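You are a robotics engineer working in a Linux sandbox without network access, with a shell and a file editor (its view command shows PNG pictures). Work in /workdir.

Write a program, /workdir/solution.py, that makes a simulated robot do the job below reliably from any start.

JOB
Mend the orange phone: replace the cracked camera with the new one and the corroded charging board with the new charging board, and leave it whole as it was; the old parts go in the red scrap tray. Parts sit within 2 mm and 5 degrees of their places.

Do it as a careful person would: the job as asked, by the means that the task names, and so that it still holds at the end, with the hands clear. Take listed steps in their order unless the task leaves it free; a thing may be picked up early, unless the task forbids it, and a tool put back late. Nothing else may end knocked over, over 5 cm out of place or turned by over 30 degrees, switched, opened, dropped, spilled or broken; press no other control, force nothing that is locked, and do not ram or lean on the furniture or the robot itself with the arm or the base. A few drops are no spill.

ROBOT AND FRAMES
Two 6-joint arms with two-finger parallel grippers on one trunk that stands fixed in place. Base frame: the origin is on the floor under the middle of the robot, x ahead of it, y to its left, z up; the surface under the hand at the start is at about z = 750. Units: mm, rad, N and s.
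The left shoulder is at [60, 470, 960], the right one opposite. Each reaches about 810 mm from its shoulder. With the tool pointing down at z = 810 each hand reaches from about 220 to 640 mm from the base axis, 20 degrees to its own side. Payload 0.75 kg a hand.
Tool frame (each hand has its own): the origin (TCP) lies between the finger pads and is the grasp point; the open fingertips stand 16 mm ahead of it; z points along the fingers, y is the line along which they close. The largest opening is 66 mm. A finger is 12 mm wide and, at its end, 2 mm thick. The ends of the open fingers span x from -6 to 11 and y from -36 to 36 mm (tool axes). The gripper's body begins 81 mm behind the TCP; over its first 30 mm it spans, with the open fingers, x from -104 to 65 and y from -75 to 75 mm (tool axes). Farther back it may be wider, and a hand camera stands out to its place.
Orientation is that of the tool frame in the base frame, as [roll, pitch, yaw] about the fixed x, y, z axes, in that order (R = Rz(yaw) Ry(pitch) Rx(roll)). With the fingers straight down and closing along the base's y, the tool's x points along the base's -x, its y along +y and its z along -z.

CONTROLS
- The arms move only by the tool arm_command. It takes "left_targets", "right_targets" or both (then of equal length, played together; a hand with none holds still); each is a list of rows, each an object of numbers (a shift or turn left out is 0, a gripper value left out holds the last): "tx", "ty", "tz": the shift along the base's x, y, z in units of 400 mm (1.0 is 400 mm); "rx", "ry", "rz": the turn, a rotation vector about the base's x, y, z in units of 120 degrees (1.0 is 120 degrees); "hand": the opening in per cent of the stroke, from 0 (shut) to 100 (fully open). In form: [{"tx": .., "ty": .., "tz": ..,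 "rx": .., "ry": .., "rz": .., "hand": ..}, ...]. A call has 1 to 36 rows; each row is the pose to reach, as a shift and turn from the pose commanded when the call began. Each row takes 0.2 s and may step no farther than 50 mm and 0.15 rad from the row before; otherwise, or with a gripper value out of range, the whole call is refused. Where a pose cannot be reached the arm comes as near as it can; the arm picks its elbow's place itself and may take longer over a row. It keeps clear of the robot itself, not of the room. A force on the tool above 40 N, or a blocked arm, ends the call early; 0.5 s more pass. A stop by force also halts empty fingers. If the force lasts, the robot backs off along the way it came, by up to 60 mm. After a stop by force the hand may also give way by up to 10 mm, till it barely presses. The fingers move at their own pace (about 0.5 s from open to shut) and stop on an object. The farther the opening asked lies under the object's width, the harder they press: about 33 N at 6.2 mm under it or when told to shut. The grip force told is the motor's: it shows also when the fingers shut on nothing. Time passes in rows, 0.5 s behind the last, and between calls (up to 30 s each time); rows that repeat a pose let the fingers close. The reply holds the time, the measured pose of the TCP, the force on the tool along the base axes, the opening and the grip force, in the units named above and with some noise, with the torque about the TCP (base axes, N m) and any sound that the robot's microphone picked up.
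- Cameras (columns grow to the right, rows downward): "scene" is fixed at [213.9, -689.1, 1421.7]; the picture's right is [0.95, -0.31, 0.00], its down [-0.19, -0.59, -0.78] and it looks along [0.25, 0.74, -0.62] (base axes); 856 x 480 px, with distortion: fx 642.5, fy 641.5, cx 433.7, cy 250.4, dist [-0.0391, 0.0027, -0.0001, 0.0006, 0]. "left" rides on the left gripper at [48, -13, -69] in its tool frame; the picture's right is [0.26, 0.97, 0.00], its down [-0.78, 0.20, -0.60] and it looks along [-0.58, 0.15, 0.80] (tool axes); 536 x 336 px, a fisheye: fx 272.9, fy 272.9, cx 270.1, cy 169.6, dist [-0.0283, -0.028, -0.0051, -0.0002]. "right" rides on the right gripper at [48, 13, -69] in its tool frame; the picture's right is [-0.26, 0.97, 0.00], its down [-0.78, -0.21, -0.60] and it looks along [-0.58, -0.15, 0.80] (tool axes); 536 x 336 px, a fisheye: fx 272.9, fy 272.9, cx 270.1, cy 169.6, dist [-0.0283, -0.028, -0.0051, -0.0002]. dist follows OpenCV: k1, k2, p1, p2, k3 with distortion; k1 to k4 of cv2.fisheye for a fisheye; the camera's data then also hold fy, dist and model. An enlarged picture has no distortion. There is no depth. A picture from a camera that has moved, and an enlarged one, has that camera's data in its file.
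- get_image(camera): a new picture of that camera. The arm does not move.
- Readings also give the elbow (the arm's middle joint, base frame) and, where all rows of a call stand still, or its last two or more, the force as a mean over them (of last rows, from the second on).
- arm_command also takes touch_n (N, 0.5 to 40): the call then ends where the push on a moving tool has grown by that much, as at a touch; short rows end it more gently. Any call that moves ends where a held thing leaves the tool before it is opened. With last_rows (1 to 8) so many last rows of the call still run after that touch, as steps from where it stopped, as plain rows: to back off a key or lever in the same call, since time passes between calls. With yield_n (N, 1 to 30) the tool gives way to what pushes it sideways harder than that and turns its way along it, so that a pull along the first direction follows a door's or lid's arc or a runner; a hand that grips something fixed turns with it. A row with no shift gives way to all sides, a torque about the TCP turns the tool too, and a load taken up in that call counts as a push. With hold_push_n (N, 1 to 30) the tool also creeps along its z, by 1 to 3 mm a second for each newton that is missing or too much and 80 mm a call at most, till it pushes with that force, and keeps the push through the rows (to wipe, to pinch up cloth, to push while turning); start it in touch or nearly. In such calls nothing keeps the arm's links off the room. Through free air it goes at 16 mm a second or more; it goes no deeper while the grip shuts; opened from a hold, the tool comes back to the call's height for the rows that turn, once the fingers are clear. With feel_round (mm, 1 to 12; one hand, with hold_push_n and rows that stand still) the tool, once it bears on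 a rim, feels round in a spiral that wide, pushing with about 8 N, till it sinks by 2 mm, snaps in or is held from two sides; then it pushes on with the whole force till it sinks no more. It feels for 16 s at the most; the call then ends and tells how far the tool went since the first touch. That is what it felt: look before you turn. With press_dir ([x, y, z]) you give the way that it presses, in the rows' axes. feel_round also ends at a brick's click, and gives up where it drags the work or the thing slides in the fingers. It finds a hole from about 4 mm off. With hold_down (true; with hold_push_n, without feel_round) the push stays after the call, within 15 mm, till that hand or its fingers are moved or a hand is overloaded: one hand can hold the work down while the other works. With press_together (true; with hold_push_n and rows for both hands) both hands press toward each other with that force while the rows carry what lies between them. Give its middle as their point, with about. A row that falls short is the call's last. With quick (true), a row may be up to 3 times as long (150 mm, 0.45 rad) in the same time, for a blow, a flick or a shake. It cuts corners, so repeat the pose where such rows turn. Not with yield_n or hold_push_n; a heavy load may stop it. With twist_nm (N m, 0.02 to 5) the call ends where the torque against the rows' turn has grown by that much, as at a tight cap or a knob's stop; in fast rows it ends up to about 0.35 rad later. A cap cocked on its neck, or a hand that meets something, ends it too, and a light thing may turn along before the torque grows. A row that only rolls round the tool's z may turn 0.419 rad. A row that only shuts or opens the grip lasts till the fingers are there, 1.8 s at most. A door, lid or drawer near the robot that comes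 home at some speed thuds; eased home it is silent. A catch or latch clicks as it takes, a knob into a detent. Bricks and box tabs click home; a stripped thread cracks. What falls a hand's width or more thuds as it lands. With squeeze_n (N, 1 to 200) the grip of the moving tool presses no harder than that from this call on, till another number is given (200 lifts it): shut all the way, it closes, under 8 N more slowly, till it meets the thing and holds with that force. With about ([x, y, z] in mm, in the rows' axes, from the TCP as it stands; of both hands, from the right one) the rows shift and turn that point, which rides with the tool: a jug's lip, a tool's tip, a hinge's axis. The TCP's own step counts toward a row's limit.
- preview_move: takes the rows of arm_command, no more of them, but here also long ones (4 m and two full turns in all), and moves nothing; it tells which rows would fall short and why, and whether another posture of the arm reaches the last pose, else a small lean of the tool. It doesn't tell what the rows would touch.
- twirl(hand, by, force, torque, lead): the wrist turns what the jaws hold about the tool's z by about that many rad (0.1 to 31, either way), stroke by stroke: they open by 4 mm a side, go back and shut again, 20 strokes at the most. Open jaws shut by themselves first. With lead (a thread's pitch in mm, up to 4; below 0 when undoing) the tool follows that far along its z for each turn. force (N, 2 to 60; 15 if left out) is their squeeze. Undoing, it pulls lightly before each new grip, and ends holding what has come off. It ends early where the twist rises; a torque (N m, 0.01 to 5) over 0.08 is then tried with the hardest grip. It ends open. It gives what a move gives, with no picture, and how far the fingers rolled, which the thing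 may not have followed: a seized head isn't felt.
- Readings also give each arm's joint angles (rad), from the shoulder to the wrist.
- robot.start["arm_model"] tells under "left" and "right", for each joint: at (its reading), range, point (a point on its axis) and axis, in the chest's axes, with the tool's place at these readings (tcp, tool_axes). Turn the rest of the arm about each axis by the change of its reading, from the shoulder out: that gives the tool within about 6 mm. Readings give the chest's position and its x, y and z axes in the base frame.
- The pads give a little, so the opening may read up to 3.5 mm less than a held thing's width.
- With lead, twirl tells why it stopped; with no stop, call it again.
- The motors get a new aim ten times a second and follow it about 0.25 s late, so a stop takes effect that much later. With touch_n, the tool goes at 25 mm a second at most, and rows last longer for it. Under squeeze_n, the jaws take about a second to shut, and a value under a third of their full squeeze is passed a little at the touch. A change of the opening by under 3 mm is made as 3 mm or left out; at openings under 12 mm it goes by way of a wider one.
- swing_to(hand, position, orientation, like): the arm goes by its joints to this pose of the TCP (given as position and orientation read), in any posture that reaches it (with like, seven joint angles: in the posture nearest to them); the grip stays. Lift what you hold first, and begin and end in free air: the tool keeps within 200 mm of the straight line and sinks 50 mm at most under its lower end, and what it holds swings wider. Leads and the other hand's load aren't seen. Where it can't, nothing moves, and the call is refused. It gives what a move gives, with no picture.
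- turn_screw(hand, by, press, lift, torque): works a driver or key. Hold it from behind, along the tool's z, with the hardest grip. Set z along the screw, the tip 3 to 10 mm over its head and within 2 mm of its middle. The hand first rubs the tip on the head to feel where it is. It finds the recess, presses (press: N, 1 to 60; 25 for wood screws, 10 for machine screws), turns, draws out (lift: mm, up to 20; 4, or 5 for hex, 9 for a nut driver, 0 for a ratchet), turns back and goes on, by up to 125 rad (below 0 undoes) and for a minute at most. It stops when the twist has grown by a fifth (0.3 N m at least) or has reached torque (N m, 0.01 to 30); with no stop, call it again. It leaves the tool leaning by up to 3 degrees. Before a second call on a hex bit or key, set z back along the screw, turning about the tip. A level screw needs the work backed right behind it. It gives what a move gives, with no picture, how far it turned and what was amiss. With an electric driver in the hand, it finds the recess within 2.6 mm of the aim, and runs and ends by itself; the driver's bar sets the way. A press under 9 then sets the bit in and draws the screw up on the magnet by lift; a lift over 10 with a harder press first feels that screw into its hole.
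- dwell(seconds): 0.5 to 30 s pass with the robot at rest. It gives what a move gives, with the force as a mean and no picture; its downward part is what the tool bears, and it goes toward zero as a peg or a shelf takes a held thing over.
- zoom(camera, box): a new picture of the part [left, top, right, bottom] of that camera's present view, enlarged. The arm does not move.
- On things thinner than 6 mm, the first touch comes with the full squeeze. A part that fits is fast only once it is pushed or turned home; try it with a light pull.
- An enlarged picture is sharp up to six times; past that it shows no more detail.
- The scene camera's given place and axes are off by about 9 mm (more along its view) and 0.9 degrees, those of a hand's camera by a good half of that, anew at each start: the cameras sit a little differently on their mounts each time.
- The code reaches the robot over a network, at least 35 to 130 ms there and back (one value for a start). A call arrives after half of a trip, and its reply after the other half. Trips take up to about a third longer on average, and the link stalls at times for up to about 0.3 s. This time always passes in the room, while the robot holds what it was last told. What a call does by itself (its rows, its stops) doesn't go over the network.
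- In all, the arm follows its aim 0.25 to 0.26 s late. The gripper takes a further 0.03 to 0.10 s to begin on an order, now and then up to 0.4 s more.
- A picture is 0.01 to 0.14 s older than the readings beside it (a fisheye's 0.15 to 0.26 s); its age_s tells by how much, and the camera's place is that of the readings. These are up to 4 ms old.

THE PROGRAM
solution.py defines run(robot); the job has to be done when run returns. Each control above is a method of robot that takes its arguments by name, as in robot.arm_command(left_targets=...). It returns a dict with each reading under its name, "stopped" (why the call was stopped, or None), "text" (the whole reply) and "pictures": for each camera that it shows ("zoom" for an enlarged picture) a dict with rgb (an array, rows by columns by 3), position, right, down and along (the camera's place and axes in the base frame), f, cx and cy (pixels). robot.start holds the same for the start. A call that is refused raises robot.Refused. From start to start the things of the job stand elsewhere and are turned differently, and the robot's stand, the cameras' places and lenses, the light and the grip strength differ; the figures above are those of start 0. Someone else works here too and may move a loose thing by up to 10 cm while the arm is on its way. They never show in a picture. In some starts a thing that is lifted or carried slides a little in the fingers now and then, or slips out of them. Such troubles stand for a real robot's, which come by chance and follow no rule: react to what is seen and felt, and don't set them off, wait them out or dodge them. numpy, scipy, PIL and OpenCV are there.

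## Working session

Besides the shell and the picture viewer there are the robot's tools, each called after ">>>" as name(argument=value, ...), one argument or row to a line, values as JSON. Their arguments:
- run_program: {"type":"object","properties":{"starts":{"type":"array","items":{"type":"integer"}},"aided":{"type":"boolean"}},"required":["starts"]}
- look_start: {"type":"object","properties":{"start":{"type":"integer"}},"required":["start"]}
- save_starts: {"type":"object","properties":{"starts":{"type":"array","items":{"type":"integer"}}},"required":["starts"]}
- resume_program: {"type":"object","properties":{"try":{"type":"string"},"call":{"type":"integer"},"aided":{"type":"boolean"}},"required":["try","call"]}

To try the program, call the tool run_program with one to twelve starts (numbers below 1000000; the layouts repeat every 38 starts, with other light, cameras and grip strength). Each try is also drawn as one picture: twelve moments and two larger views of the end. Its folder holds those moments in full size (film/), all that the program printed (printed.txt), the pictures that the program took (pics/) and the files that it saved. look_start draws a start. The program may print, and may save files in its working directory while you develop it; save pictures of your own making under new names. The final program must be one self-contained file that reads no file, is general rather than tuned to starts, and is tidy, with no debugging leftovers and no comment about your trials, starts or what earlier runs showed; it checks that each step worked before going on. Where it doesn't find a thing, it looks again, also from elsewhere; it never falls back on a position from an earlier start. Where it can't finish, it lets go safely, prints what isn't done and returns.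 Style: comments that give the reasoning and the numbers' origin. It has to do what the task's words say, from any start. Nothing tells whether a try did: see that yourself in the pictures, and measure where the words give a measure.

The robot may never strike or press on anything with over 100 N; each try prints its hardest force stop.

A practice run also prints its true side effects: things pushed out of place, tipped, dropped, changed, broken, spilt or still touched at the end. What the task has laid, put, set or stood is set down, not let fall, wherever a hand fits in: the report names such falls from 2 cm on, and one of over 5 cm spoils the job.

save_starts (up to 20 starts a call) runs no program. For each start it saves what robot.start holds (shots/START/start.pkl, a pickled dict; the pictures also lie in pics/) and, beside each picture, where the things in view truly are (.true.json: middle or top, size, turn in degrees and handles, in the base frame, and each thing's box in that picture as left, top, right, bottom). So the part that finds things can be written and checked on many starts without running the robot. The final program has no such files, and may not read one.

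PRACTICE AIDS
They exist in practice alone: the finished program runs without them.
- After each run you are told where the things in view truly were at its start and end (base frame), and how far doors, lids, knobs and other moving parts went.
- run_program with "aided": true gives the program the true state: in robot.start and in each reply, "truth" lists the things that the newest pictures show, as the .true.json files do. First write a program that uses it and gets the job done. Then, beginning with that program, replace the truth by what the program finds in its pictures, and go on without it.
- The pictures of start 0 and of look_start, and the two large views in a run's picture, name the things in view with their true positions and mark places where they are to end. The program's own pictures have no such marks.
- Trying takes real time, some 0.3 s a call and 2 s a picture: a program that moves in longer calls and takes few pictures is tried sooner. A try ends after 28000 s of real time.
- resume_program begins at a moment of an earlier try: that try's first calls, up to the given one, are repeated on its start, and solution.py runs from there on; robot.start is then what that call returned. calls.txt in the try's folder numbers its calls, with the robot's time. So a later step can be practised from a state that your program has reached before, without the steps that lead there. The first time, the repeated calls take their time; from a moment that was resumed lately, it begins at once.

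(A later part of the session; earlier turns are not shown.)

```bash
cd /workdir && cat src/a_head.py src/d_arm.py
```

```text
"""Mend the orange phone: change its camera and its charging board, and close it again.

A part must be set to within about a millimetre and a degree, but the arms' readings are several
times as far off, and their joints stick. So the program goes by what the hand cameras see:

- All poses are in the station's frame, which is that of the grid printed on the mat. At each look
  the grid and the phone's holder are fitted to the picture, which gives the hand's true pose.
- Each thing has a model of a few coloured blocks. It is found by its patches of colour and then
  measured by its edges, where it lies and again in the fingers.
- Moves are made in the joints' angles, each aim leading its joint by that joint's friction.
- The job is a list of "bring this part there". Each step is checked by the width in the fingers,
  by pictures and by the sound of the clips. If a part slips or has been moved, it is sought and
  the step is taken up anew from where it lies.

Units are mm, rad and N, and poses are 4 x 4 matrices.
"""
import copy

import cv2
import numpy as np
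from scipy.optimize import least_squares
from scipy.spatial import ConvexHull
from scipy.spatial.transform import Rotation


class Mishap(Exception):
    """Something went wrong that a new attempt may put right."""


class Trouble(Exception):
    """A step did not work and could not be put right."""


# ---------------------------------------------------------------- poses

inv = np.linalg.inv
norm = np.linalg.norm
DEG = np.pi / 180
DOWN = np.diag([-1.0, 1.0, -1.0])  # tool axes with the fingers straight down


def rot(vector):
    """The matrix for a rotation vector."""
    return cv2.Rodrigues(np.array(vector, float))[0]


def rotvec(matrix):
    return Rotation.from_matrix(matrix[:3, :3]).as_rotvec()


def pose(place=(0, 0, 0), axes=np.eye(3)):
    matrix = np.eye(4)
    matrix[:3, :3], matrix[:3, 3] = axes, place
    return matrix


def flat(x, y, z, yaw=0.0):
    """A level pose."""
    return pose((x, y, z), rot((0, 0, yaw)))


def small(change):
    """The pose for six numbers: a shift and a rotation vector."""
    return pose(change[:3], rot(change[3:]))


def six(matrix):
    """A pose as a shift and a rotation vector."""
    return np.r_[matrix[:3, 3], rotvec(matrix)]


def gap(goal, now):
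    """Shift and turn from one pose to another, in the axes that both are given in."""
    return np.r_[goal[:3, 3] - now[:3, 3], rotvec(goal[:3, :3] @ now[:3, :3].T)]


def shifted(start, by):
    """The pose moved by a shift (and a turn about its own origin)."""
    by = np.r_[by, 0, 0, 0][:6]
    return pose(start[:3, 3] + by[:3], rot(by[3:]) @ start[:3, :3])


def carry(matrix, points):
    """Points given in a pose's own frame, in the frame that the pose is given in."""
    return np.asarray(points, float) @ matrix[:3, :3].T + matrix[:3, 3]


def carry_all(matrices, points):
    """The same for many poses at once."""
    return np.einsum("kij,nj->kni", matrices[:, :3, :3], points) + matrices[:, None, :3, 3]


def yaw_of(matrix):
    return np.arctan2(matrix[1, 0], matrix[0, 0])


def heading_of(tools):
    """The way a hand's camera faces, which is the tool's -x."""
    return np.arctan2(-tools[..., 1, 0], -tools[..., 0, 0])


def tilt_of(matrix):
    return np.arccos(np.clip(matrix[2, 2], -1, 1))


def unit(vectors):
    return vectors / np.maximum(norm(vectors, axis=-1, keepdims=True), 1e-9)


def lattice(middle, half, step):
    """Level points in rows and columns round a middle."""
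    steps = step * np.arange(-(half // step), half // step + 1)
    return np.stack(np.meshgrid(steps, steps, [0]), -1).reshape(-1, 3) + middle


def spread(mm, degrees):
    """Standard deviations of a pose: one or three values each for shift and turn."""
    return np.r_[np.broadcast_to(mm, 3), np.broadcast_to(degrees, 3) * DEG].astype(float)


def note(*what):  #DEV
    pass  #DEV


# ---------------------------------------------------------------- arm

JOINTS = [0, 1, 3, 4, 5, 6]  # of the seven readings; the third is no joint
STIFFNESS = np.array([45, 280, 240, 11, 39, 12]) * 1e3  # N mm / rad, from presses on the mat
# A joint moves only while its aim lies outside this band (rad) round it, measured by small steps.
BAND = np.array([4.8, 13.6, 6.7, 1.3, 1.8, 5.7]) * 1e-3
# The arm's weight shifts the bands' middles, by so much for each mm that the tool stands out from the joint.
SAG = np.array([0, 43.5, 30, 82, 88, 0]) * 1e-6
IDLE = np.array([1, 1, 1.5, 3, 1, 5]) * 1e-3  # rad, each worth about half a millimetre
SCATTER = spread(0.5, 0.13)  # by this much the same move ends elsewhere each time
ROW = spread(45, 7.5)  # the longest step that is asked of one row
ELBOW_LEAST = 0.5  # rad; the elbow is straight at 0.2, and near that it answers poorly
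WRIST = 200.0  # from the TCP back to the wrist
FULL_REACH = 600.0  # from shoulder to wrist, with the elbow bent that little
REACH = FULL_REACH - 10  # what is planned with, since corrections need some room
TABLE = 750.0


class Arm:
    """One arm: its kinematics, what its pictures have taught about them, and exact moves.

    Poses are in the station's frame. The readings are some degrees off, which is modelled by
    offsets of the joints, the base and the hand; what is left at the last look is added as it is.
    """

    def __init__(self, robot, side, sounds):
        self.robot, self.side, self.sounds = robot, side, sounds
        model, chest = robot.start["arm_model"][side], np.array(robot.start["chest position"])
        self.zero = np.array(model["at"])[JOINTS]
        self.points = np.array(model["point"])[JOINTS] + chest
        self.axes = unit(np.array(model["axis"])[JOINTS])
        self.home = pose(model["tcp"] + chest, Rotation.from_matrix(np.transpose(model["tool_axes"])).as_matrix())
        self.read(robot.start)
        self.aim = self.q.copy()
        self.bias = np.zeros(6)  # what SAG misses, learned on the way
        self.base = flat(0, 0, -TABLE)  # the base frame in the station's frame
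        self.errors = np.zeros(18)
        self.rest = np.zeros(6)
        self.looks = []
        camera = View(robot.start["pictures"][side]).pose
        self.mount = inv(self.reading) @ camera

    # -- kinematics

    def forward(self, q):
        """The tool's pose in the base frame by the readings q, and its Jacobian."""
        motion, points, axes = np.eye(4), [], []
        for point, axis, angle in zip(self.points, self.axes, q - self.zero):
            points.append(carry(motion, point))
            axes.append(motion[:3, :3] @ axis)
            turn = rot(axis * angle)
            motion = motion @ pose(point - turn @ point, turn)
        tool = motion @ self.home
        return tool, np.vstack([np.cross(axes, tool[:3, 3] - np.array(points)).T, np.transpose(axes)])

    def modelled(self, q, errors):
        """The same in the station's frame, with these errors of the joints, the base and the hand (six each)."""
        tool, jacobian = self.forward(q + errors[:6])
        base = small(errors[6:12]) @ self.base
        return base @ tool @ small(errors[12:]), np.kron(np.eye(2), base[:3, :3]) @ jacobian

    def truly(self, q):
        """The same by all that the pictures have taught."""
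        tool, jacobian = self.modelled(q, self.errors)
        return shifted(tool, self.rest), jacobian

    @property
    def tool(self):
        return self.truly(self.q)[0]

    def solve(self, goal, q=None, model=None):
        """The readings at which the tool is at goal; None if the arm does not reach it."""
        q = np.array(self.q if q is None else q)
        if model is None:
            model, q[2] = self.truly, max(q[2], ELBOW_LEAST)
        scale = np.array([1, 1, 1, 200, 200, 200])
        for _ in range(40):
            tool, jacobian = model(q)
            miss, jacobian = gap(goal, tool) * scale, jacobian * scale[:, None]
            if norm(miss) < 0.01:
                return q
            step = np.linalg.solve(jacobian.T @ jacobian + np.eye(6), jacobian.T @ miss)
            q += step * min(1, 0.2 / abs(step).max())
        return None

    @property
    def shoulder(self):
        return carry(small(self.errors[6:12]) @ self.base, self.points[1]) + self.rest[:3]

    def reach(self, tools):
        """From the shoulder to the wrist, for each of these poses."""
        return tools[..., :3, :] @ inv(small(self.errors[12:])) @ (0, 0, -WRIST, 1) - self.shoulder

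    def strain(self, tools):
        """How awkward each of these poses is for the arm; infinite where it is out of bounds."""
        reach = self.reach(tools)
        stretch, heading, lean = norm(reach, axis=-1), heading_of(tools), np.arccos(np.clip(-tools[..., 2, 2], -1, 1))
        skew = heading - np.arctan2(reach[..., 1], reach[..., 0]) / 2
        strain = (np.maximum(stretch - 565, 0) / 20) ** 2 + (lean / (14 * DEG)) ** 2 + (skew / (70 * DEG)) ** 2
        within = (stretch > 300) & (stretch < REACH) & (abs(heading) < 102 * DEG) & (lean < 48 * DEG)
        return np.where(within, strain, np.inf)

    def learn(self, tool):
        """Take in that the tool is now seen to be at this pose."""
        fresh = all(abs(q - self.q).max() > 0.06 for q, _ in self.looks)
        if fresh:
            self.looks = self.looks[-24:] + [(self.q.copy(), tool)]
            expected = np.r_[np.array([2, 1, 1, 5, 3, 5]) * DEG, spread((15, 15, 5), (0.3, 0.3, 2)), spread(3, 1)]

            def misses(scaled):
                return np.concatenate([gap(seen, self.modelled(q, scaled * expected)[0]) / spread(0.5, 0.15)
                                       for q, seen in self.looks] + [scaled])
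            self.errors = least_squares(misses, self.errors / expected, max_nfev=4).x * expected
        self.rest = gap(tool, self.modelled(self.q, self.errors)[0])

    # -- calls

    def read(self, reply):
        side = self.side
        axes = Rotation.from_euler("xyz", reply[side + "_orientation"]).as_matrix()
        self.reading = pose(reply[side + "_position"], axes)
        # The pose is told ten times as finely as the angles, so they are worked back from it.
        rough = np.array(reply[side + "_joint angles"])[JOINTS]
        q = self.solve(self.reading, rough, self.forward)
        self.q = rough if q is None else q
        self.force = np.array(reply[side + "_wrist_force"])  #DEV
        self.opening = reply[side + "_opening"]
        self.listen(reply)

    def listen(self, reply):
        for line in reply["text"].splitlines():
            if line.startswith("heard: "):
                self.sounds += line[len("heard: "):].split(", ")

    def call(self, control, **arguments):
        try:
            reply = control(**arguments)
        except self.robot.Refused as refusal:
            raise Mishap(f"the {self.side} arm refused a move: {refusal}") from None
        self.read(reply)
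        return reply

    def swing(self, goal):
        """Go to a pose of the base frame by the joints, after which the aim is known exactly."""
        angles = Rotation.from_matrix(goal[:3, :3]).as_euler("xyz")
        self.call(self.robot.swing_to, hand=self.side, position=goal[:3, 3].tolist(), orientation=angles.tolist())
        aim = self.solve(goal, self.q, self.forward)
        self.aim = self.q.copy() if aim is None else aim

    def reset(self):
        """Learn the aim anew where the arm stands; a stop leaves it in doubt."""
        self.swing(self.forward(self.q + self.lead(0))[0])

    def send(self, aims, opening=None):
        """Play a row for each of these aims (joint angles), and more where they lie far apart."""
        steps = []
        for start, end in zip([self.aim] + aims, aims):
            change = gap(self.forward(end)[0], self.forward(start)[0]) / ROW
            count = 1 + int(max(norm(change[:3]), norm(change[3:])))
            steps += [start + (end - start) * k / count for k in range(1, count + 1)]
        for first in range(0, len(steps), 36):
            start, rows = self.forward(self.aim)[0], []
            for aim in steps[first:first + 36]:
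                change = gap(self.forward(aim)[0], start) / spread(400, 120)
                rows.append(dict(zip(("tx", "ty", "tz", "rx", "ry", "rz"), change.tolist())))
                if opening is not None:
                    rows[-1]["hand"] = float(np.clip(100 * opening / STROKE, 0, 100))
            reply = self.call(self.robot.arm_command, **{self.side + "_targets": rows})
            self.aim = aim
            if reply["stopped"] or "out of reach" in reply["text"]:
                self.aim = self.q + np.clip(0, self.lead(-1), self.lead(1))
                raise Mishap(reply["stopped"] or "a row fell short")

    def fingers(self, opening):
        """Open or shut the fingers with the arm at ease, so that the jolt does not move it."""
        self.send([self.q + self.lead(0)] * 3, opening)

    # -- exact moves

    def lead(self, way, q=None):
        """How far the aims must lie from the joints for these to move this way (-1, 0 or 1 each)."""
        return SAG * self.forward(self.q if q is None else q)[1][2] + self.bias + way * BAND

    def follow(self, path, opening=None, free=True, least=IDLE):
        """Go along these readings, with each joint's aim leading it by its friction band.

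        A joint that has less than the least to go is left where it sticks, or keeps its lead.
        """
        last = ([self.q] + path)[-2]
        easing = [path[-1] + share * (last - path[-1]) for share in (0.35, 0.12, 0)]  # or the joints overshoot
        path = np.array([self.q, *path[:-1], *easing])
        way, turned, aims = np.zeros(6), path[0], []
        for k in range(1, len(path)):
            ahead = path[k:] - path[k - 1]
            beyond = abs(ahead) > least
            onward = np.where(beyond.any(0), np.sign(ahead[beyond.argmax(0), range(6)]), way)
            way, turned = onward, np.where(onward == way, turned, path[k - 1])
            if not aims:
                aims.append(path[0] + self.lead(way))  # take up the slack first, so that the path is straight
            aims.append(path[k] + self.lead(way, path[k]))
        self.send(aims + [aims[-1]], opening)
        if free:  # from the joints that have surely moved; slowly, since one move is mostly scatter
            self.bias += 0.06 * (path[-1] - self.q) * (abs(path[-1] - turned) > 0.006)
        note("follow", self.side, path[0], path[-1], self.q, way, turned, free, len(path), np.r_[self.bias, BAND], self.forward(self.q)[1][2])  #DEV

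    def path(self, goals, pace):
        """The readings along straight lines through these poses, bent inward where the arm is too short."""
        path, now, q = [], self.tool, self.q
        for goal in goals:
            change = gap(goal, now)
            count = int(np.ceil(max(norm(change[:3]) / pace, norm(change[3:]) / 0.08, 1)))
            for k in range(1, count + 1):
                tool = shifted(now, change * k / count)
                reach = self.reach(tool)
                q = self.solve(shifted(tool, unit(reach) * min(0, FULL_REACH - norm(reach))), q)
                if q is None or q[2] < ELBOW_LEAST - 0.15:
                    raise Mishap("a place is out of the arm's reach")
                path.append(q)
            now = goal
        return path

    def move(self, *goals, pace=25.0, opening=None, free=True):
        """Go along straight lines through these poses, pace mm a row."""
        self.follow(self.path(goals, pace), opening, free)

    def slant(self):
        """The way the tool goes, for each mm of height, when the shoulder alone turns."""
        way = self.truly(self.q)[1][:, 1]
        return way / way[2]

    def settle(self, goal, within, tries, slanted=False, free=True):
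        """Nudge the joints till the tool is within these bounds (mm, rad) of the goal.

        Every joint that is moved misses a little, so as few as will do are moved. With slanted,
        what counts sideways is how far the tool is from the shoulder's arc through the goal.
        """
        measure = np.eye(6)
        measure[:2, 2] = -self.slant()[:2] * slanted
        measure /= within[:, None]
        for attempt in range(tries + 1):
            tool, jacobian = self.truly(self.q)
            miss, jacobian = measure @ gap(goal, tool), measure @ jacobian
            if abs(miss).max() < 1 or attempt == tries:
                note("settle", attempt, miss * within)  #DEV
                return abs(miss).max() < 1
            scatter = inv(self.forward(self.q)[1]) * SCATTER
            options = []
            for pattern in range(1, 64):
                chosen = [j for j in range(6) if pattern >> j & 1]
                step = np.zeros(6)
                step[chosen] = np.linalg.lstsq(jacobian[:, chosen], miss, rcond=None)[0]
                cost = norm(miss - jacobian @ step) ** 2 + norm(jacobian[:, chosen] @ scatter[chosen]) ** 2
                options.append((cost, pattern, step))
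            self.follow([self.q + min(options)[2]], free=free, least=1e-4)

    def sink(self, depth):
        """Go down by the shoulder alone: the other joints stick, so the tool cannot stray sideways."""
        turn = -np.eye(6)[1] * depth / self.truly(self.q)[1][2, 1]
        self.follow([self.q + share * turn for share in (0.35, 0.7, 1)], free=False, least=1e-4)

    def bear(self, forces):
        """Push straight down with the fingertips, harder step by step (N), till a snap is heard.

        The joints' known stiffness gives the force far better than the readings do.
        """
        q, snaps = self.q, self.sounds.count("snap")
        tool, jacobian = self.truly(q)
        give = jacobian.T @ np.r_[0, 0, -1, np.cross(tool[:3, :3] @ TIPS, (0, 0, -1))] / STIFFNESS
        for force in forces:
            aim = q + force * give + self.lead(np.clip(force * give / BAND, -1, 1))
            self.send([(self.aim + aim) / 2] + [aim] * 3)
            note("bear", force, gap(self.tool, tool)[:3], self.force)  #DEV
            if self.sounds.count("snap") > snaps:
                return
        self.send([(self.aim + self.q + self.lead(0)) / 2] + [self.q + self.lead(0)] * 2)
```

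```bash
cd /workdir && cat src/e_hand.py; cat dev/replay.py; cat dev/ed.py; ls runs | tail -20
```

```text
# ---------------------------------------------------------------- looking with a hand

# Boxes of the hand camera's picture; the fingertips are near column 268, row 105.
WIDE, MIDDLE = [70, 20, 470, 280], [120, 10, 420, 200]
SWING_HEIGHT = 125.0  # a swing may dip by 50 mm, and the fingertips must still clear the phone


def facing(heading, lean=0.0):
    """The tool's axes with the fingers down, or leaning so that they point a little ahead."""
    return rot((0, 0, heading)) @ rot((0, -lean, 0)) @ DOWN


class Hand(Arm):
    """An arm that tells from its camera where its tool truly is."""

    def __init__(self, robot, side, sounds):
        super().__init__(robot, side, sounds)
        picture = robot.start["pictures"][side]
        self.centre, self.f = (picture["cx"], picture["cy"]), picture["f"]
        self.size = np.array(picture["rgb"].shape[1::-1])
        self.sign = 1 if side == "left" else -1
        self.looked = None  # the tool's pose at the last look
        self.calibrated = False

    def view(self, box):
        """An enlarged picture, which unlike the fisheye's own has no distortion."""
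        reply = self.robot.zoom(camera=self.side, box=box)
        self.listen(reply)
        view = View(reply["pictures"]["zoom"])
        self.attach([view])
        return view

    def attach(self, views):
        """Give the views the poses of the camera and the fingers, as these are now believed to be."""
        for view in views:
            view.pose, view.fingers = self.tool @ self.mount, (finger_shape(self.opening), self.tool)

    def box(self, point, radius):
        """The part of the fisheye's picture that shows this much round a point."""
        ray = carry(inv(self.tool @ self.mount), point)
        half = np.clip(self.f * radius / norm(ray), 90, 150) * np.array([1, 0.7])
        middle = np.clip(self.centre + self.f * unit(ray[:2]) * np.arccos(unit(ray)[2]), half, self.size - half)
        return [int(v) for v in np.r_[middle - half, middle + half]]

    def park(self):
        """Rise clear of the bench and go to the robot's side, out of the other arm's way."""
        if self.tool[2, 3] < SWING_HEIGHT:
            self.move(shifted(self.tool, (0, 0, SWING_HEIGHT - self.tool[2, 3])))
        self.swing(pose((300, 300 * self.sign, 1050), DOWN))

    def enter(self, point):
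        """Swing in over the bench and come down to where the grid round this point shows well."""
        high, low = self.gaze(point, SWING_HEIGHT, 0), self.gaze(point, 80, 0)
        q = None if high is None or low is None else self.solve(high)
        if q is None:
            raise Mishap("a place is out of the arm's reach")
        self.swing(self.forward(q)[0])
        self.move(low)
        self.looked = None
        if not self.calibrated:
            self.calibrate()

    def calibrate(self):
        """Find where the camera sits on the hand from the outline of the fingers."""
        corner = pose(self.mount[:3, 3])
        ahead = inv(self.mount) @ corner
        sightings = []
        for opening in (40, STROKE):
            self.fingers(opening)
            for box in (WIDE, MIDDLE):
                sightings.append((self.view(box), ahead, finger_edges(self.opening).moved(inv(corner))))
        found, share = fit_edges(sightings, spread((6, 4, 5), 0.5))
        note("mount", inv(ahead @ found @ inv(corner))[:3, 3], six(found)[3:] / DEG, share)  #DEV
        if share < 0.7:
            raise Mishap("the fingers do not stand out from what is behind them")
        self.mount, self.calibrated = inv(ahead @ found @ inv(corner)), True

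    def align(self, views, tool, edges, scene, sigma, search=True):
        """Fit the tool's pose, from a guess, to these edges: the pose and the share of them seen."""
        self.rest = gap(tool, self.modelled(self.q, self.errors)[0])
        self.attach(views)
        shown = [seen_edges(view, scene + [view.fingers], edges).moved(inv(tool)) for view in views]
        found, share = fit_edges([(view, inv(self.mount), seen) for view, seen in zip(views, shown)], sigma, search)
        return tool @ inv(found), share * min(1, sum(map(len, shown)) / 60)

    def locate(self, fixed, scene, boxes):
        """Look, and correct the tool's pose by the mat's grid and the things that stand fast."""
        views, guess = [self.view(box) for box in boxes], self.tool
        things = Edges.join(shape.edges.moved(place) for shape, place in fixed)
        edges = Edges.join([things, grid_edges(guess[:2, 3], 70 + guess[2, 3])])
        tool, share = guess, 0
        if self.looks:  # the farther the hand has come since the last look, the more it may be off
            way = np.inf if self.looked is None else norm(gap(guess, self.looked) / spread(50, 15))
            tool, share = self.align(views, guess, edges, scene, spread(1, 0.35) * min(1 + way, 4.5))
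        # The bare readings may be 12 mm and 10 degrees off. A right fit shows about 0.8 of the edges, a wrong one 0.4.
        for sought, sigma in ((edges, spread(6, 2.5)), (things, spread(8, 3)), (edges, spread(6, 5))):
            if share < (0.6 if self.looks else 0.75):
                rough, _ = self.align(views, guess, sought, scene, sigma)
                other = self.align(views, rough, edges, scene, spread(2, 0.7))
                tool, share = other if other[1] > share + 0.08 else (tool, share)
        if norm(tool[:3, 3] - guess[:3, 3]) > 0.7:  # other edges are hidden from there
            tool, share = self.align(views, tool, edges, scene, spread(1, 0.35), False)
        note("located", self.side, tool[:3, 3], gap(tool, guess)[:3], gap(tool, guess)[3:] / DEG, round(share, 2))  #DEV
        if share < (0.45 if self.looks else 0.6):
            self.rest = gap(guess, self.modelled(self.q, self.errors)[0])
            raise Mishap("the mat's grid is not to be seen")
        self.learn(tool)
        self.looked = tool
        self.attach(views)
        for view in views:  #DEV
            note("view", view, self.tool, self.opening)  #DEV
        return views

    def gaze(self, point, height, turn):
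        """A pose, the fingertips at this height, from which the point shows between the fingers.

        The hand faces the point from the shoulder's side, or from this far round it.
        """
        toward = point - self.shoulder
        axes = facing(np.arctan2(toward[1], toward[0]) + turn)
        camera = self.mount[:3, 3]
        drop = height - point[2] + TIP - camera[2]
        for slope in np.arange(0.6, 1.5, 0.1):  # ahead over down; the tips themselves are at 0.5
            tool = pose(point - axes @ (camera + drop * np.array([-slope, -camera[1] / 85, 1])), axes)
            if np.isfinite(self.strain(tool)):
                return tool
        return None
"""Replay a logged try from a checkpoint up to a call, and hand over the Job."""
import sys,glob,re; sys.path.insert(0,'/workdir/dev')
from off import *
import lib
class Done(BaseException): pass
class Fake:
    class Refused(Exception): pass
    def __init__(s,R,n,last): s.R,s.n,s.last=R,n,last
    def __getattr__(s,name):
        if name.startswith('__'): raise AttributeError(name)
        def f(**kw):
            if s.n>=s.last: raise Done()
            s.n+=1; n,k,r=s.R.replies[s.n]
            if n!=name: raise RuntimeError('diverged at %d: %s for %s'%(s.n,name,n))
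            r=dict(r)
            if r.get('pictures'): r['pictures']={c:dict(p,rgb=cv2.imdecode(np.frombuffer(p['rgb'],np.uint8),1)) for c,p in r['pictures'].items()}
            return r
        return f
def state(name,call):
    n=max(k for k in (int(re.search(r'ck_(\d+)',f).group(1)) for f in glob.glob(f'/workdir/runs/{name}/ck_*.pkl')) if k<=call)
    return ck(f'/workdir/runs/{name}/ck_{n}.pkl'),n
def scene_at(R,call):
    """the scene as logged last before this call"""
    c,k,name,place,share,scene=[p for p in R.parts if p[0]<=call][-1]
    return [(lib.SHAPES[n],p) for n,p in scene]+[(SH[name],place)]
def sub(f,a,b):
    f='/workdir/'+f; s=open(f).read(); assert s.count(a)==1,(f,s.count(a),a); open(f,'w').write(s.replace(a,b,1))
def between(f,a,b,new):
    f='/workdir/'+f; s=open(f).read(); assert s.count(a)==1,(f,s.count(a),a); i=s.index(a); j=s.index(b,i) if b else len(s); open(f,'w').write(s[:i]+new+s[j:])
030_start79
030_start80
030_start81
030_start87
030_start88
030_start89
030_start92
031_start81
032_start114
032_start115
032_start117
032_start118
032_start119
032_start120
032_start124
032_start125
032_start126
032_start127
032_start129
032_start132
```

```bash
cd /workdir && cat src/c_vision.py src/c_xmodel.py; sed -n 252,262p src/f_job.py
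```

```text
# ---------------------------------------------------------------- vision

def tone(rgb):
    """Colours on a scale on which an edge is about as strong in shade as in light."""
    return np.log(np.asarray(rgb, np.float32) + 25)


class View:
    """An enlarged picture (a pinhole view) and, once it is known, the camera's pose."""

    def __init__(self, picture):
        self.rgb = np.ascontiguousarray(picture["rgb"])
        self.f = picture["f"]
        self.centre = np.array([picture["cx"], picture["cy"]])
        axes = np.c_[picture["right"], picture["down"], picture["along"]]
        self.pose = pose(picture["position"], Rotation.from_matrix(axes).as_matrix())
        self.soft = cv2.GaussianBlur(self.rgb.astype(np.float32), (0, 0), 0.8)

    def pixels(self, points):
        """Project points that are given in the camera's frame."""
        return self.centre + self.f * points[..., :2] / np.maximum(points[..., 2:], 1e-3)

    def rays(self, pixels):
        return np.concatenate([(pixels - self.centre) / self.f, np.ones_like(pixels[..., :1])], -1)

    def inside(self, pixels, margin):
        return ((pixels > margin) & (pixels < np.array(self.rgb.shape[1::-1]) - 1 - margin)).all(-1)

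    def sample(self, pixels):
        pixels = pixels.astype(np.float32)
        return cv2.remap(self.soft, pixels[..., 0], pixels[..., 1], cv2.INTER_CUBIC,
                         borderMode=cv2.BORDER_REPLICATE)

    def without(self, things):
        """The picture with a border of one pixel; that and what these (shape, pose) hide is NaN."""
        picture = np.pad(self.soft, ((1, 1), (1, 1), (0, 0)), constant_values=np.nan)
        for shape, place in things:
            for corners in shape.blocks:
                outline = np.clip(self.pixels(carry(inv(self.pose) @ place, corners)) + 1, -1e4, 1e4)
                cv2.fillConvexPoly(picture, cv2.convexHull(np.rint(outline).astype(np.int32)), (np.nan,) * 3)
        return picture

    def cells(self, points):
        """The rows and columns of that bordered picture for points in the camera's frame."""
        cells = np.clip(self.pixels(points) + 1.5, 0, np.array(self.rgb.shape[1::-1]) + 1).astype(np.int32)
        return cells[..., 1], cells[..., 0]


class Edges:
    """Points on edges, with each edge's direction and the step in tone across it.

    The step is the tone to the right of the direction, as the camera sees it, less the tone to
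    its left. Zero stands for a step of any kind, NaN for a thin light line.
    """

    def __init__(self, points=(), along=(), step=()):
        self.points, self.along, self.step = (np.reshape(a, (-1, 3)) for a in (points, along, step))

    @classmethod
    def line(cls, start, end, step, pitch, trim=0.4):
        """Points a pitch apart along a straight edge, short of its corners."""
        start, end = np.array(start, float), np.array(end, float)
        length = norm(end - start)
        count = max(1, int(round((length - 2 * trim) / pitch)))
        trim = min(trim, length / 2)
        places = trim + (np.arange(count) + 0.5) / count * (length - 2 * trim)
        along = unit(end - start)
        return cls(start + places[:, None] * along, np.tile(along, (count, 1)), np.tile(step, (count, 1)))

    @classmethod
    def join(cls, many):
        many = [cls()] + list(many)
        return cls(*(np.vstack([getattr(e, name) for e in many]) for name in ("points", "along", "step")))

    def moved(self, matrix):
        return Edges(carry(matrix, self.points), self.along @ matrix[:3, :3].T, self.step)

    def only(self, chosen):
        return Edges(self.points[chosen], self.along[chosen], self.step[chosen])

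    def __len__(self):
        return len(self.points)


PROFILE_STEP = 0.5  # px between the samples of a profile across an edge
BLOOM = 0.3  # px; light spills over an edge by about this much, which the fit must not take for nearness


def edge_profiles(view, to_camera, edges, reach):
    """Look across each edge in the picture.

    Returns for each offset up to reach (px) how well it matches the edge, from 0 to 1, the raw
    response for exact peaks and which side is lighter; then how the edge would move across
    itself with a shift of its point.
    """
    points = carry(to_camera, edges.points)
    pixels = view.pixels(points)
    along = unit(view.pixels(points + 0.01 * edges.along @ to_camera[:3, :3].T) - pixels)
    across = np.c_[-along[:, 1], along[:, 0]]
    offsets = np.arange(-reach - 2, reach + 2.1, PROFILE_STEP)
    line = pixels[:, None] + offsets[None, :, None] * across[:, None]
    colour = sum(view.sample(line + k * along[:, None]) for k in (-1.5, 0, 1.5)) / 3
    # The edge lies where the colour itself changes fastest; brightness only scales that.
    slope = (colour[:, 5:-3] - colour[:, 3:-5]) / (colour.mean(2, keepdims=True)[:, 4:-4] + 25)
    change = tone(colour[:, 8:]) - tone(colour[:, :-8])
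    wanted = unit(np.nan_to_num(edges.step))[:, None]
    known = wanted.any(2)
    agrees = np.where(known, (unit(change) * wanted).sum(2), 0.8)
    response = norm(colour[:, 5:-3] - colour[:, 3:-5], axis=2) * (agrees > 0.2)
    strength = norm(slope, axis=2) * np.clip(agrees, 0, 1) ** 2
    strength = strength ** 2 / (strength ** 2 + 0.06 ** 2)  # grain gives steps of about 0.02
    thin = np.isnan(edges.step[:, 0])
    grey = tone(colour[thin, :, :2].mean(2))
    response[thin] = 2 * grey[:, 4:-4] - grey[:, 8:] - grey[:, :-8]
    flanks = np.clip(grey[:, 4:-4] - np.maximum(grey[:, 8:], grey[:, :-8]), 0, None)
    strength[thin] = flanks ** 2 / (flanks ** 2 + 0.015 ** 2)  # the grid is only 10 % lighter
    strength *= view.inside(line[:, 4:-4], 2)
    slide = np.c_[across, -(across * points[:, :2]).sum(1) / points[:, 2]] * view.f / points[:, 2:]
    return strength, response, np.tanh(change.mean(2) / 0.3) * ~thin[:, None], slide


def fit_edges(sightings, sigma, search=True):
    """Find the pose X that lays model edges on the pictures.

    Each sighting is (view, A, edges), where A @ X takes the edges into that camera's frame.
    X is expected within sigma of no change at all. Returns X and the share of the edge points
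    that were found.
    """
    sightings, found = [s for s in sightings if len(s[2])], np.eye(4)
    if not sightings:
        return found, 0.0

    def look(reach):
        parts = []
        for view, ahead, edges in sightings:
            strength, response, lighter, slide = edge_profiles(view, ahead @ found, edges, reach)
            slide = slide @ ahead[:3, :3]
            jacobian = np.c_[slide, np.cross(carry(found, edges.points), slide)]
            parts.append((strength, response, jacobian, lighter, np.isnan(edges.step[:, 0])))
        strength, response, *rest = map(np.concatenate, zip(*parts))
        peak = np.zeros(response.shape, bool)
        peak[:, 1:-1] = (response[:, 1:-1] > response[:, :-2]) & (response[:, 1:-1] >= response[:, 2:])
        return strength * peak, response, *rest

    wander = np.percentile(norm(look(1)[2] * sigma, axis=1), 80)  # px
    if search and wander > 1.5:
        strength, _, jacobian, *_ = look(int(min(60, 3 * wander + 3)))
        found = small(best_shift(strength, jacobian, sigma, wander)) @ found
    firmness = np.r_[sigma, BLOOM] ** -2.0
    for width in (3, 2, 1.5, 1, 1, 0.8):  # px; what misses by more counts little
        reach = int(2 * width + 2)
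        strength, response, jacobian, lighter, thin = look(reach)
        offsets = np.arange(strength.shape[1]) * PROFILE_STEP - reach
        best = np.clip((strength / (1 + (offsets / (1.5 * width)) ** 2)).argmax(1), 1, len(offsets) - 2)
        rows = np.arange(len(best))
        before, top, after = (response[rows, best + k] for k in (-1, 0, 1))
        miss = offsets[best] + PROFILE_STEP * np.clip(
            0.5 * (after - before) / np.maximum(2 * top - before - after, 1e-6), -1, 1)
        jacobian, step = np.c_[jacobian, -lighter[rows, best]], np.zeros(7)
        for _ in range(4):
            left = miss - jacobian @ step
            # Neighbouring points share their errors, so each counts as if it were good to 1 px;
            # the grid is printed to 0.15 mm only and counts less still.
            weight = strength[rows, best] / (1 + (left / width) ** 2) ** 2 * np.where(thin, 0.3, 1)
            normal = jacobian.T @ (jacobian * weight[:, None]) + np.diag(firmness)
            step = np.linalg.solve(normal, jacobian.T @ (weight * miss) - np.r_[six(found), 0] * firmness)
        found = small(step[:6]) @ found
    hit = (strength[rows, best] > 0.3) & (abs(left) < 1.3)
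    note("fit", sightings, found, hit, left, step[6])  #DEV
    return found, hit.mean()


def best_shift(strength, jacobian, sigma, wander):
    """The small change of pose that most edge points vote for, sought from coarse to fine."""
    chance = np.random.default_rng(0)
    keep = chance.permutation(len(strength))[:400]
    strength, jacobian = strength[keep].astype(np.float32), jacobian[keep]
    middle = strength.shape[1] // 2
    rows = np.arange(len(strength))
    tries = np.vstack([np.zeros(6), chance.normal(size=(3000, 6)) * sigma * 1.3])
    blur = max(wander / 3, 1.5)
    while True:
        radius = int(2 * blur / PROFILE_STEP)
        padded = np.pad(strength, ((0, 0), (radius, radius)))
        votes = np.max([padded[:, k:k + strength.shape[1]] / (1 + ((k - radius) * PROFILE_STEP / blur) ** 2)
                        for k in range(2 * radius + 1)], 0)
        votes -= votes.mean(1, keepdims=True)  # a point among many edges tells little
        shape = np.linalg.cholesky(inv(jacobian.T @ jacobian / len(rows) / blur ** 2 * 8 + np.diag(sigma ** -2.0)))
        for _ in range(3):
            places = np.clip(np.rint(tries @ jacobian.T / PROFILE_STEP).astype(int) + middle, 0, 2 * middle)
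            score = votes[rows, places].mean(1) - 0.004 * ((tries / sigma) ** 2).sum(1)
            best = tries[np.argsort(-score)[:40]]
            tries = np.vstack([best, np.repeat(best, 25, 0) + chance.normal(size=(1000, 6)) @ shape.T])
        if blur <= 1.5:
            return best[0]
        blur = max(blur / 2, 1.5)


def is_mat(rgb):
    """The mat is sky blue; ratios of the colours hold in shade too, and the board's blue has less green."""
    red, green, blue = np.moveaxis(rgb + 4.0, -1, 0)
    return (blue > 1.18 * red) & (green > 1.12 * red) & (green > 0.62 * blue) & (blue > 50)


def is_red(rgb):
    """The tray's red has more blue than the phone's orange, and less than the pad's pink."""
    red, green, blue = np.moveaxis(rgb + 4.0, -1, 0)
    return (red > 1.6 * green) & (blue < 1.25 * green) & (blue > 0.62 * green)


# ---------------------------------------------------------------- what the things look like

GRID = 25.0  # the mat's squares
STROKE = 66.0
TIP = 16.0  # the fingertips' place along the tool's z
TIPS = np.array([3.1, 0, TIP])  # their middle; they are 10 mm wide
MAT, ORANGE, DARK, GREY = (90, 160, 205), (255, 130, 55), (35, 35, 38), (95, 95, 95)
RED, WHITE, STEEL, GREEN = (215, 55, 45), (235, 230, 225), (190, 180, 165), (45, 85, 60)
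BLUE, COPPER, YELLOW = (35, 75, 170), (215, 125, 35), (235, 200, 70)


def finger_edges(opening):
    """The fingers' outline as the hand camera sees it: tip, far side and back, by triangulation."""
    edges = []
    for side in (-1, 1):
        def point(x, y, z):
            return x, side * (opening / 2 + y), z
        lines = [(point(8.16, 0, TIP), point(-1.94, 0, TIP)),
                 (point(-1.94, 0, TIP), point(-14.73, 3.55, -20)),
                 (point(12.69, 15.1, -10), point(8.16, 1.28, TIP))]
        edges += [Edges.line(*line[::-side], (-1, -1, -1), pitch) for line, pitch in zip(lines, (0.4, 1.0, 1.0))]
    return Edges.join(edges)


def finger_shape(opening):
    """What the fingers hide, with a little to spare."""
    blocks = []
    for side in (-1, 1):
        low, high = ring(-2.6, 8.9, -0.6, 2.2, TIP + 0.6), ring(-29.5, 23, 6.5, 45, -58)
        blocks.append([(rim + [0, opening / 2, 0]) * [1, side, 1] for rim in (low, high)] + [None])
    return Shape("fingers", *blocks)


def hand_points(opening):
    """Points on the fingers' edges, the hand camera and the gripper's body, to keep clear of things."""
    rises = np.array([0, 2, 4, 7, 10, 14, 18, 23, 28, 34, 42])[:, None, None]
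    section = np.array([(0, 0), (0.5, 0), (1, 0), (0, 1), (0.25, 1), (0.5, 1), (0.75, 1), (1, 1)])
    across, outward = section.T[:, None, :, None]
    x = -2 + 10.2 * across + rises * (0.53 * across - 0.36)
    y = (opening / 2 + 0.1 * rises + outward * (2 + 0.42 * rises)) * np.array([-1, 1])
    fingers = np.stack(np.broadcast_arrays(x, y, TIP - rises), -1).reshape(-1, 3)
    return np.vstack([fingers, ring(26, 70, -35, 35, -66, 20), ring(-104, 65, -75, 75, -81)])


def grid_edges(middle, half):
    """The mat's lines in a square round a place."""
    lines = []
    for k in (0, 1):
        for place in np.arange(GRID * np.ceil((middle[k] - half) / GRID), middle[k] + half, GRID):
            ends = np.array([[place, middle[1 - k] - half, 0], [place, middle[1 - k] + half, 0]])
            lines.append(Edges.line(*(ends[:, [1, 0, 2]] if k else ends), [np.nan] * 3, 4.0))
    return Edges.join(lines)


def mirrored(*blocks, axis=1):
    """These blocks and their mirror images."""
    flip = np.where(np.arange(3) == axis, -1, 1)
    return blocks + tuple((low * flip, high * flip, colour) for low, high, colour in blocks)


def label(x, y, z, colour):
    """A flat patch of colour."""
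    return block(x, y, (z - 0.1, z), colour)


# The phone's parts as they sit in it, measured by triangulation from many hand-camera pictures:
# the origin lies on the mat under the phone's middle, and x points to the camera's end.
HOLDER = Shape(
    "holder",
    block((-85, 85), (-51, 51), (0, 8), GREY, 6),  # its plate
    block((-67, 67), (-32, 32), (31.6, 32.3), DARK, 8),  # the phone's screen, face down
    *mirrored(*mirrored(block((17, 27), (32.4, 38.2), (31.6, 32), RED),  # four jaws and four screws
                        block((17, 27), (32, 39), (8, 29), None),
                        disc(78, 44, 5, (8, 9), None)), axis=0),
    blunt=1, pitch=1.5)
CHASSIS = Shape(
    "chassis",
    block((-65, 65), (-30, 30), (32.6, 32.7), STEEL, 6),
    *mirrored(block((-62.1, -61.1), (8, 24), (32.7, 33.5), DARK),  # the ribs between the seats
              block((-41.4, -39.8), (8, 24), (32.7, 33.4), DARK),
              block((-60.9, -41.8), (24.3, 27), (32.7, 33.4), DARK),
              block((-37.7, -36.2), (8, 27), (32.7, 33.4), DARK),
              block((26.2, 27.7), (8, 27), (32.7, 33.4), DARK),
              block((-30, 20), (27.3, 31), (32.7, 33.2), DARK)),
    *mirrored(block((64.4, 66), (-20, 20), (32.7, 33.2), DARK), axis=0),
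    block((30, 44.8), (-27, 27), (32.7, 33.5), GREEN),  # the mainboard, round the camera's seat
    block((57.3, 62), (-27, 27), (32.7, 33.5), GREEN),
    block((40, 60), (-27, 10.7), (32.7, 33.5), GREEN),
    block((40, 60), (23.3, 27), (32.7, 33.5), GREEN),
    block((44, 59), (-14, 4), (33.5, 34.8), STEEL),  # its shields and its socket
    block((34, 46), (-25, -16), (33.5, 34.6), STEEL),
    block((31, 35), (-6, 6), (33.5, 34.2), DARK),
    pitch=1.5)
CAMERA = Shape(
    "camera",
    block((45.1, 56.9), (11.1, 22.9), (32.7, 36.6), STEEL),
    disc(51, 17, 4.5, (36.6, 37.5), DARK),
    pitch=0.5)
BOARD = Shape(
    "board",
    block((-60.7, -41.7), (-24, 24), (32.8, 33.5), BLUE),
    block((-52.5, -43.5), (-10, 10), (33.5, 36.4), STEEL),  # its can, its port and its flat cable
    block((-62, -54.2), (-4, 4), (33.5, 36.1), STEEL),
    label((-41.7, 18.3), (-6, 6), 32.95, COPPER))
COVER = Shape(
    "cover",
    block((28, 64), (-29, 29), (33.1, 37.8), DARK, 1),
    label((32, 60), (-17, 8), 38, STEEL),
    label((32, 49), (-25, -10), 38, STEEL))
BATTERY = Shape(
    "battery",
    block((-36, 26), (-27, 27), (33.5, 37.6), DARK, 1.5),
    label((11.7, 25.1), (-25, 25), 38.1, YELLOW),
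    label((-29.1, -21.6), (-21.6, 10), 38.1, WHITE))
SPEAKER = Shape(
    "speaker",
    block((-63.6, -37.7), (-29, 29), (33.1, 37.8), DARK, 1),
    label((-58.5, -44.5), (6.1, 24.2), 38, STEEL),
    label((-59.5, -53.5), (-7.8, -3.8), 38, STEEL),
    label((-59.5, -53.5), (-15.8, -11.8), 38, STEEL))
BACK = Shape(
    "back",
    block((-67, 67), (-32, 32), (33.1, 39), ORANGE, 8),
    disc(51, 17, 7, (39.4, 39.55), WHITE),  # the camera's ring, its glass and the flash
    disc(51, 17, 5, (39.55, 39.6), None),
    disc(55, 4, 2, (39.4, 39.5), WHITE))
# The tray's edges are rounded, so its outline lies a little inside its 100 x 124 x 20 mm.
TRAY = Shape(
    "tray",
    block((-46, 46), (-58, 58), (0, 4), RED),
    *mirrored(block((-43, 43), (57.5, 61.3), (1.8, 19.2), RED)),
    *mirrored(block((45.5, 49.3), (-55, 55), (1.8, 19.2), RED),
              *mirrored(block((42, 50), (54, 62), (0, 20), None)), axis=0),
    pitch=2.0)
SHAPES = {s.name: s for s in (HOLDER, CHASSIS, CAMERA, BOARD, COVER, BATTERY, SPEAKER, BACK, TRAY)}  #DEV
        if share < self.back.least:
            raise Trouble("the phone does not show well enough to be measured")
        for part in [*self.lids, self.old_camera, self.old_board]:
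            part.place, part.sure = self.phone, True
        around = ((-60, 140), (60, 140), (-150, 60), (-60, -140), (60, -140), (-150, -60), (-130, 200), (30, 220))
        lookouts = [(self.phone[:3, 3] + (x, y, 0), turn) for turn in (0, -35) for x, y in around]
        self.search([self.new_camera, self.new_board, self.tray], lookouts)

    def see(self, part, views=None, mm=2.5):
        """Measure a part again where it lies; it has not changed its height."""
        views = views or self.look(part.middle, part.shape.radius)
```

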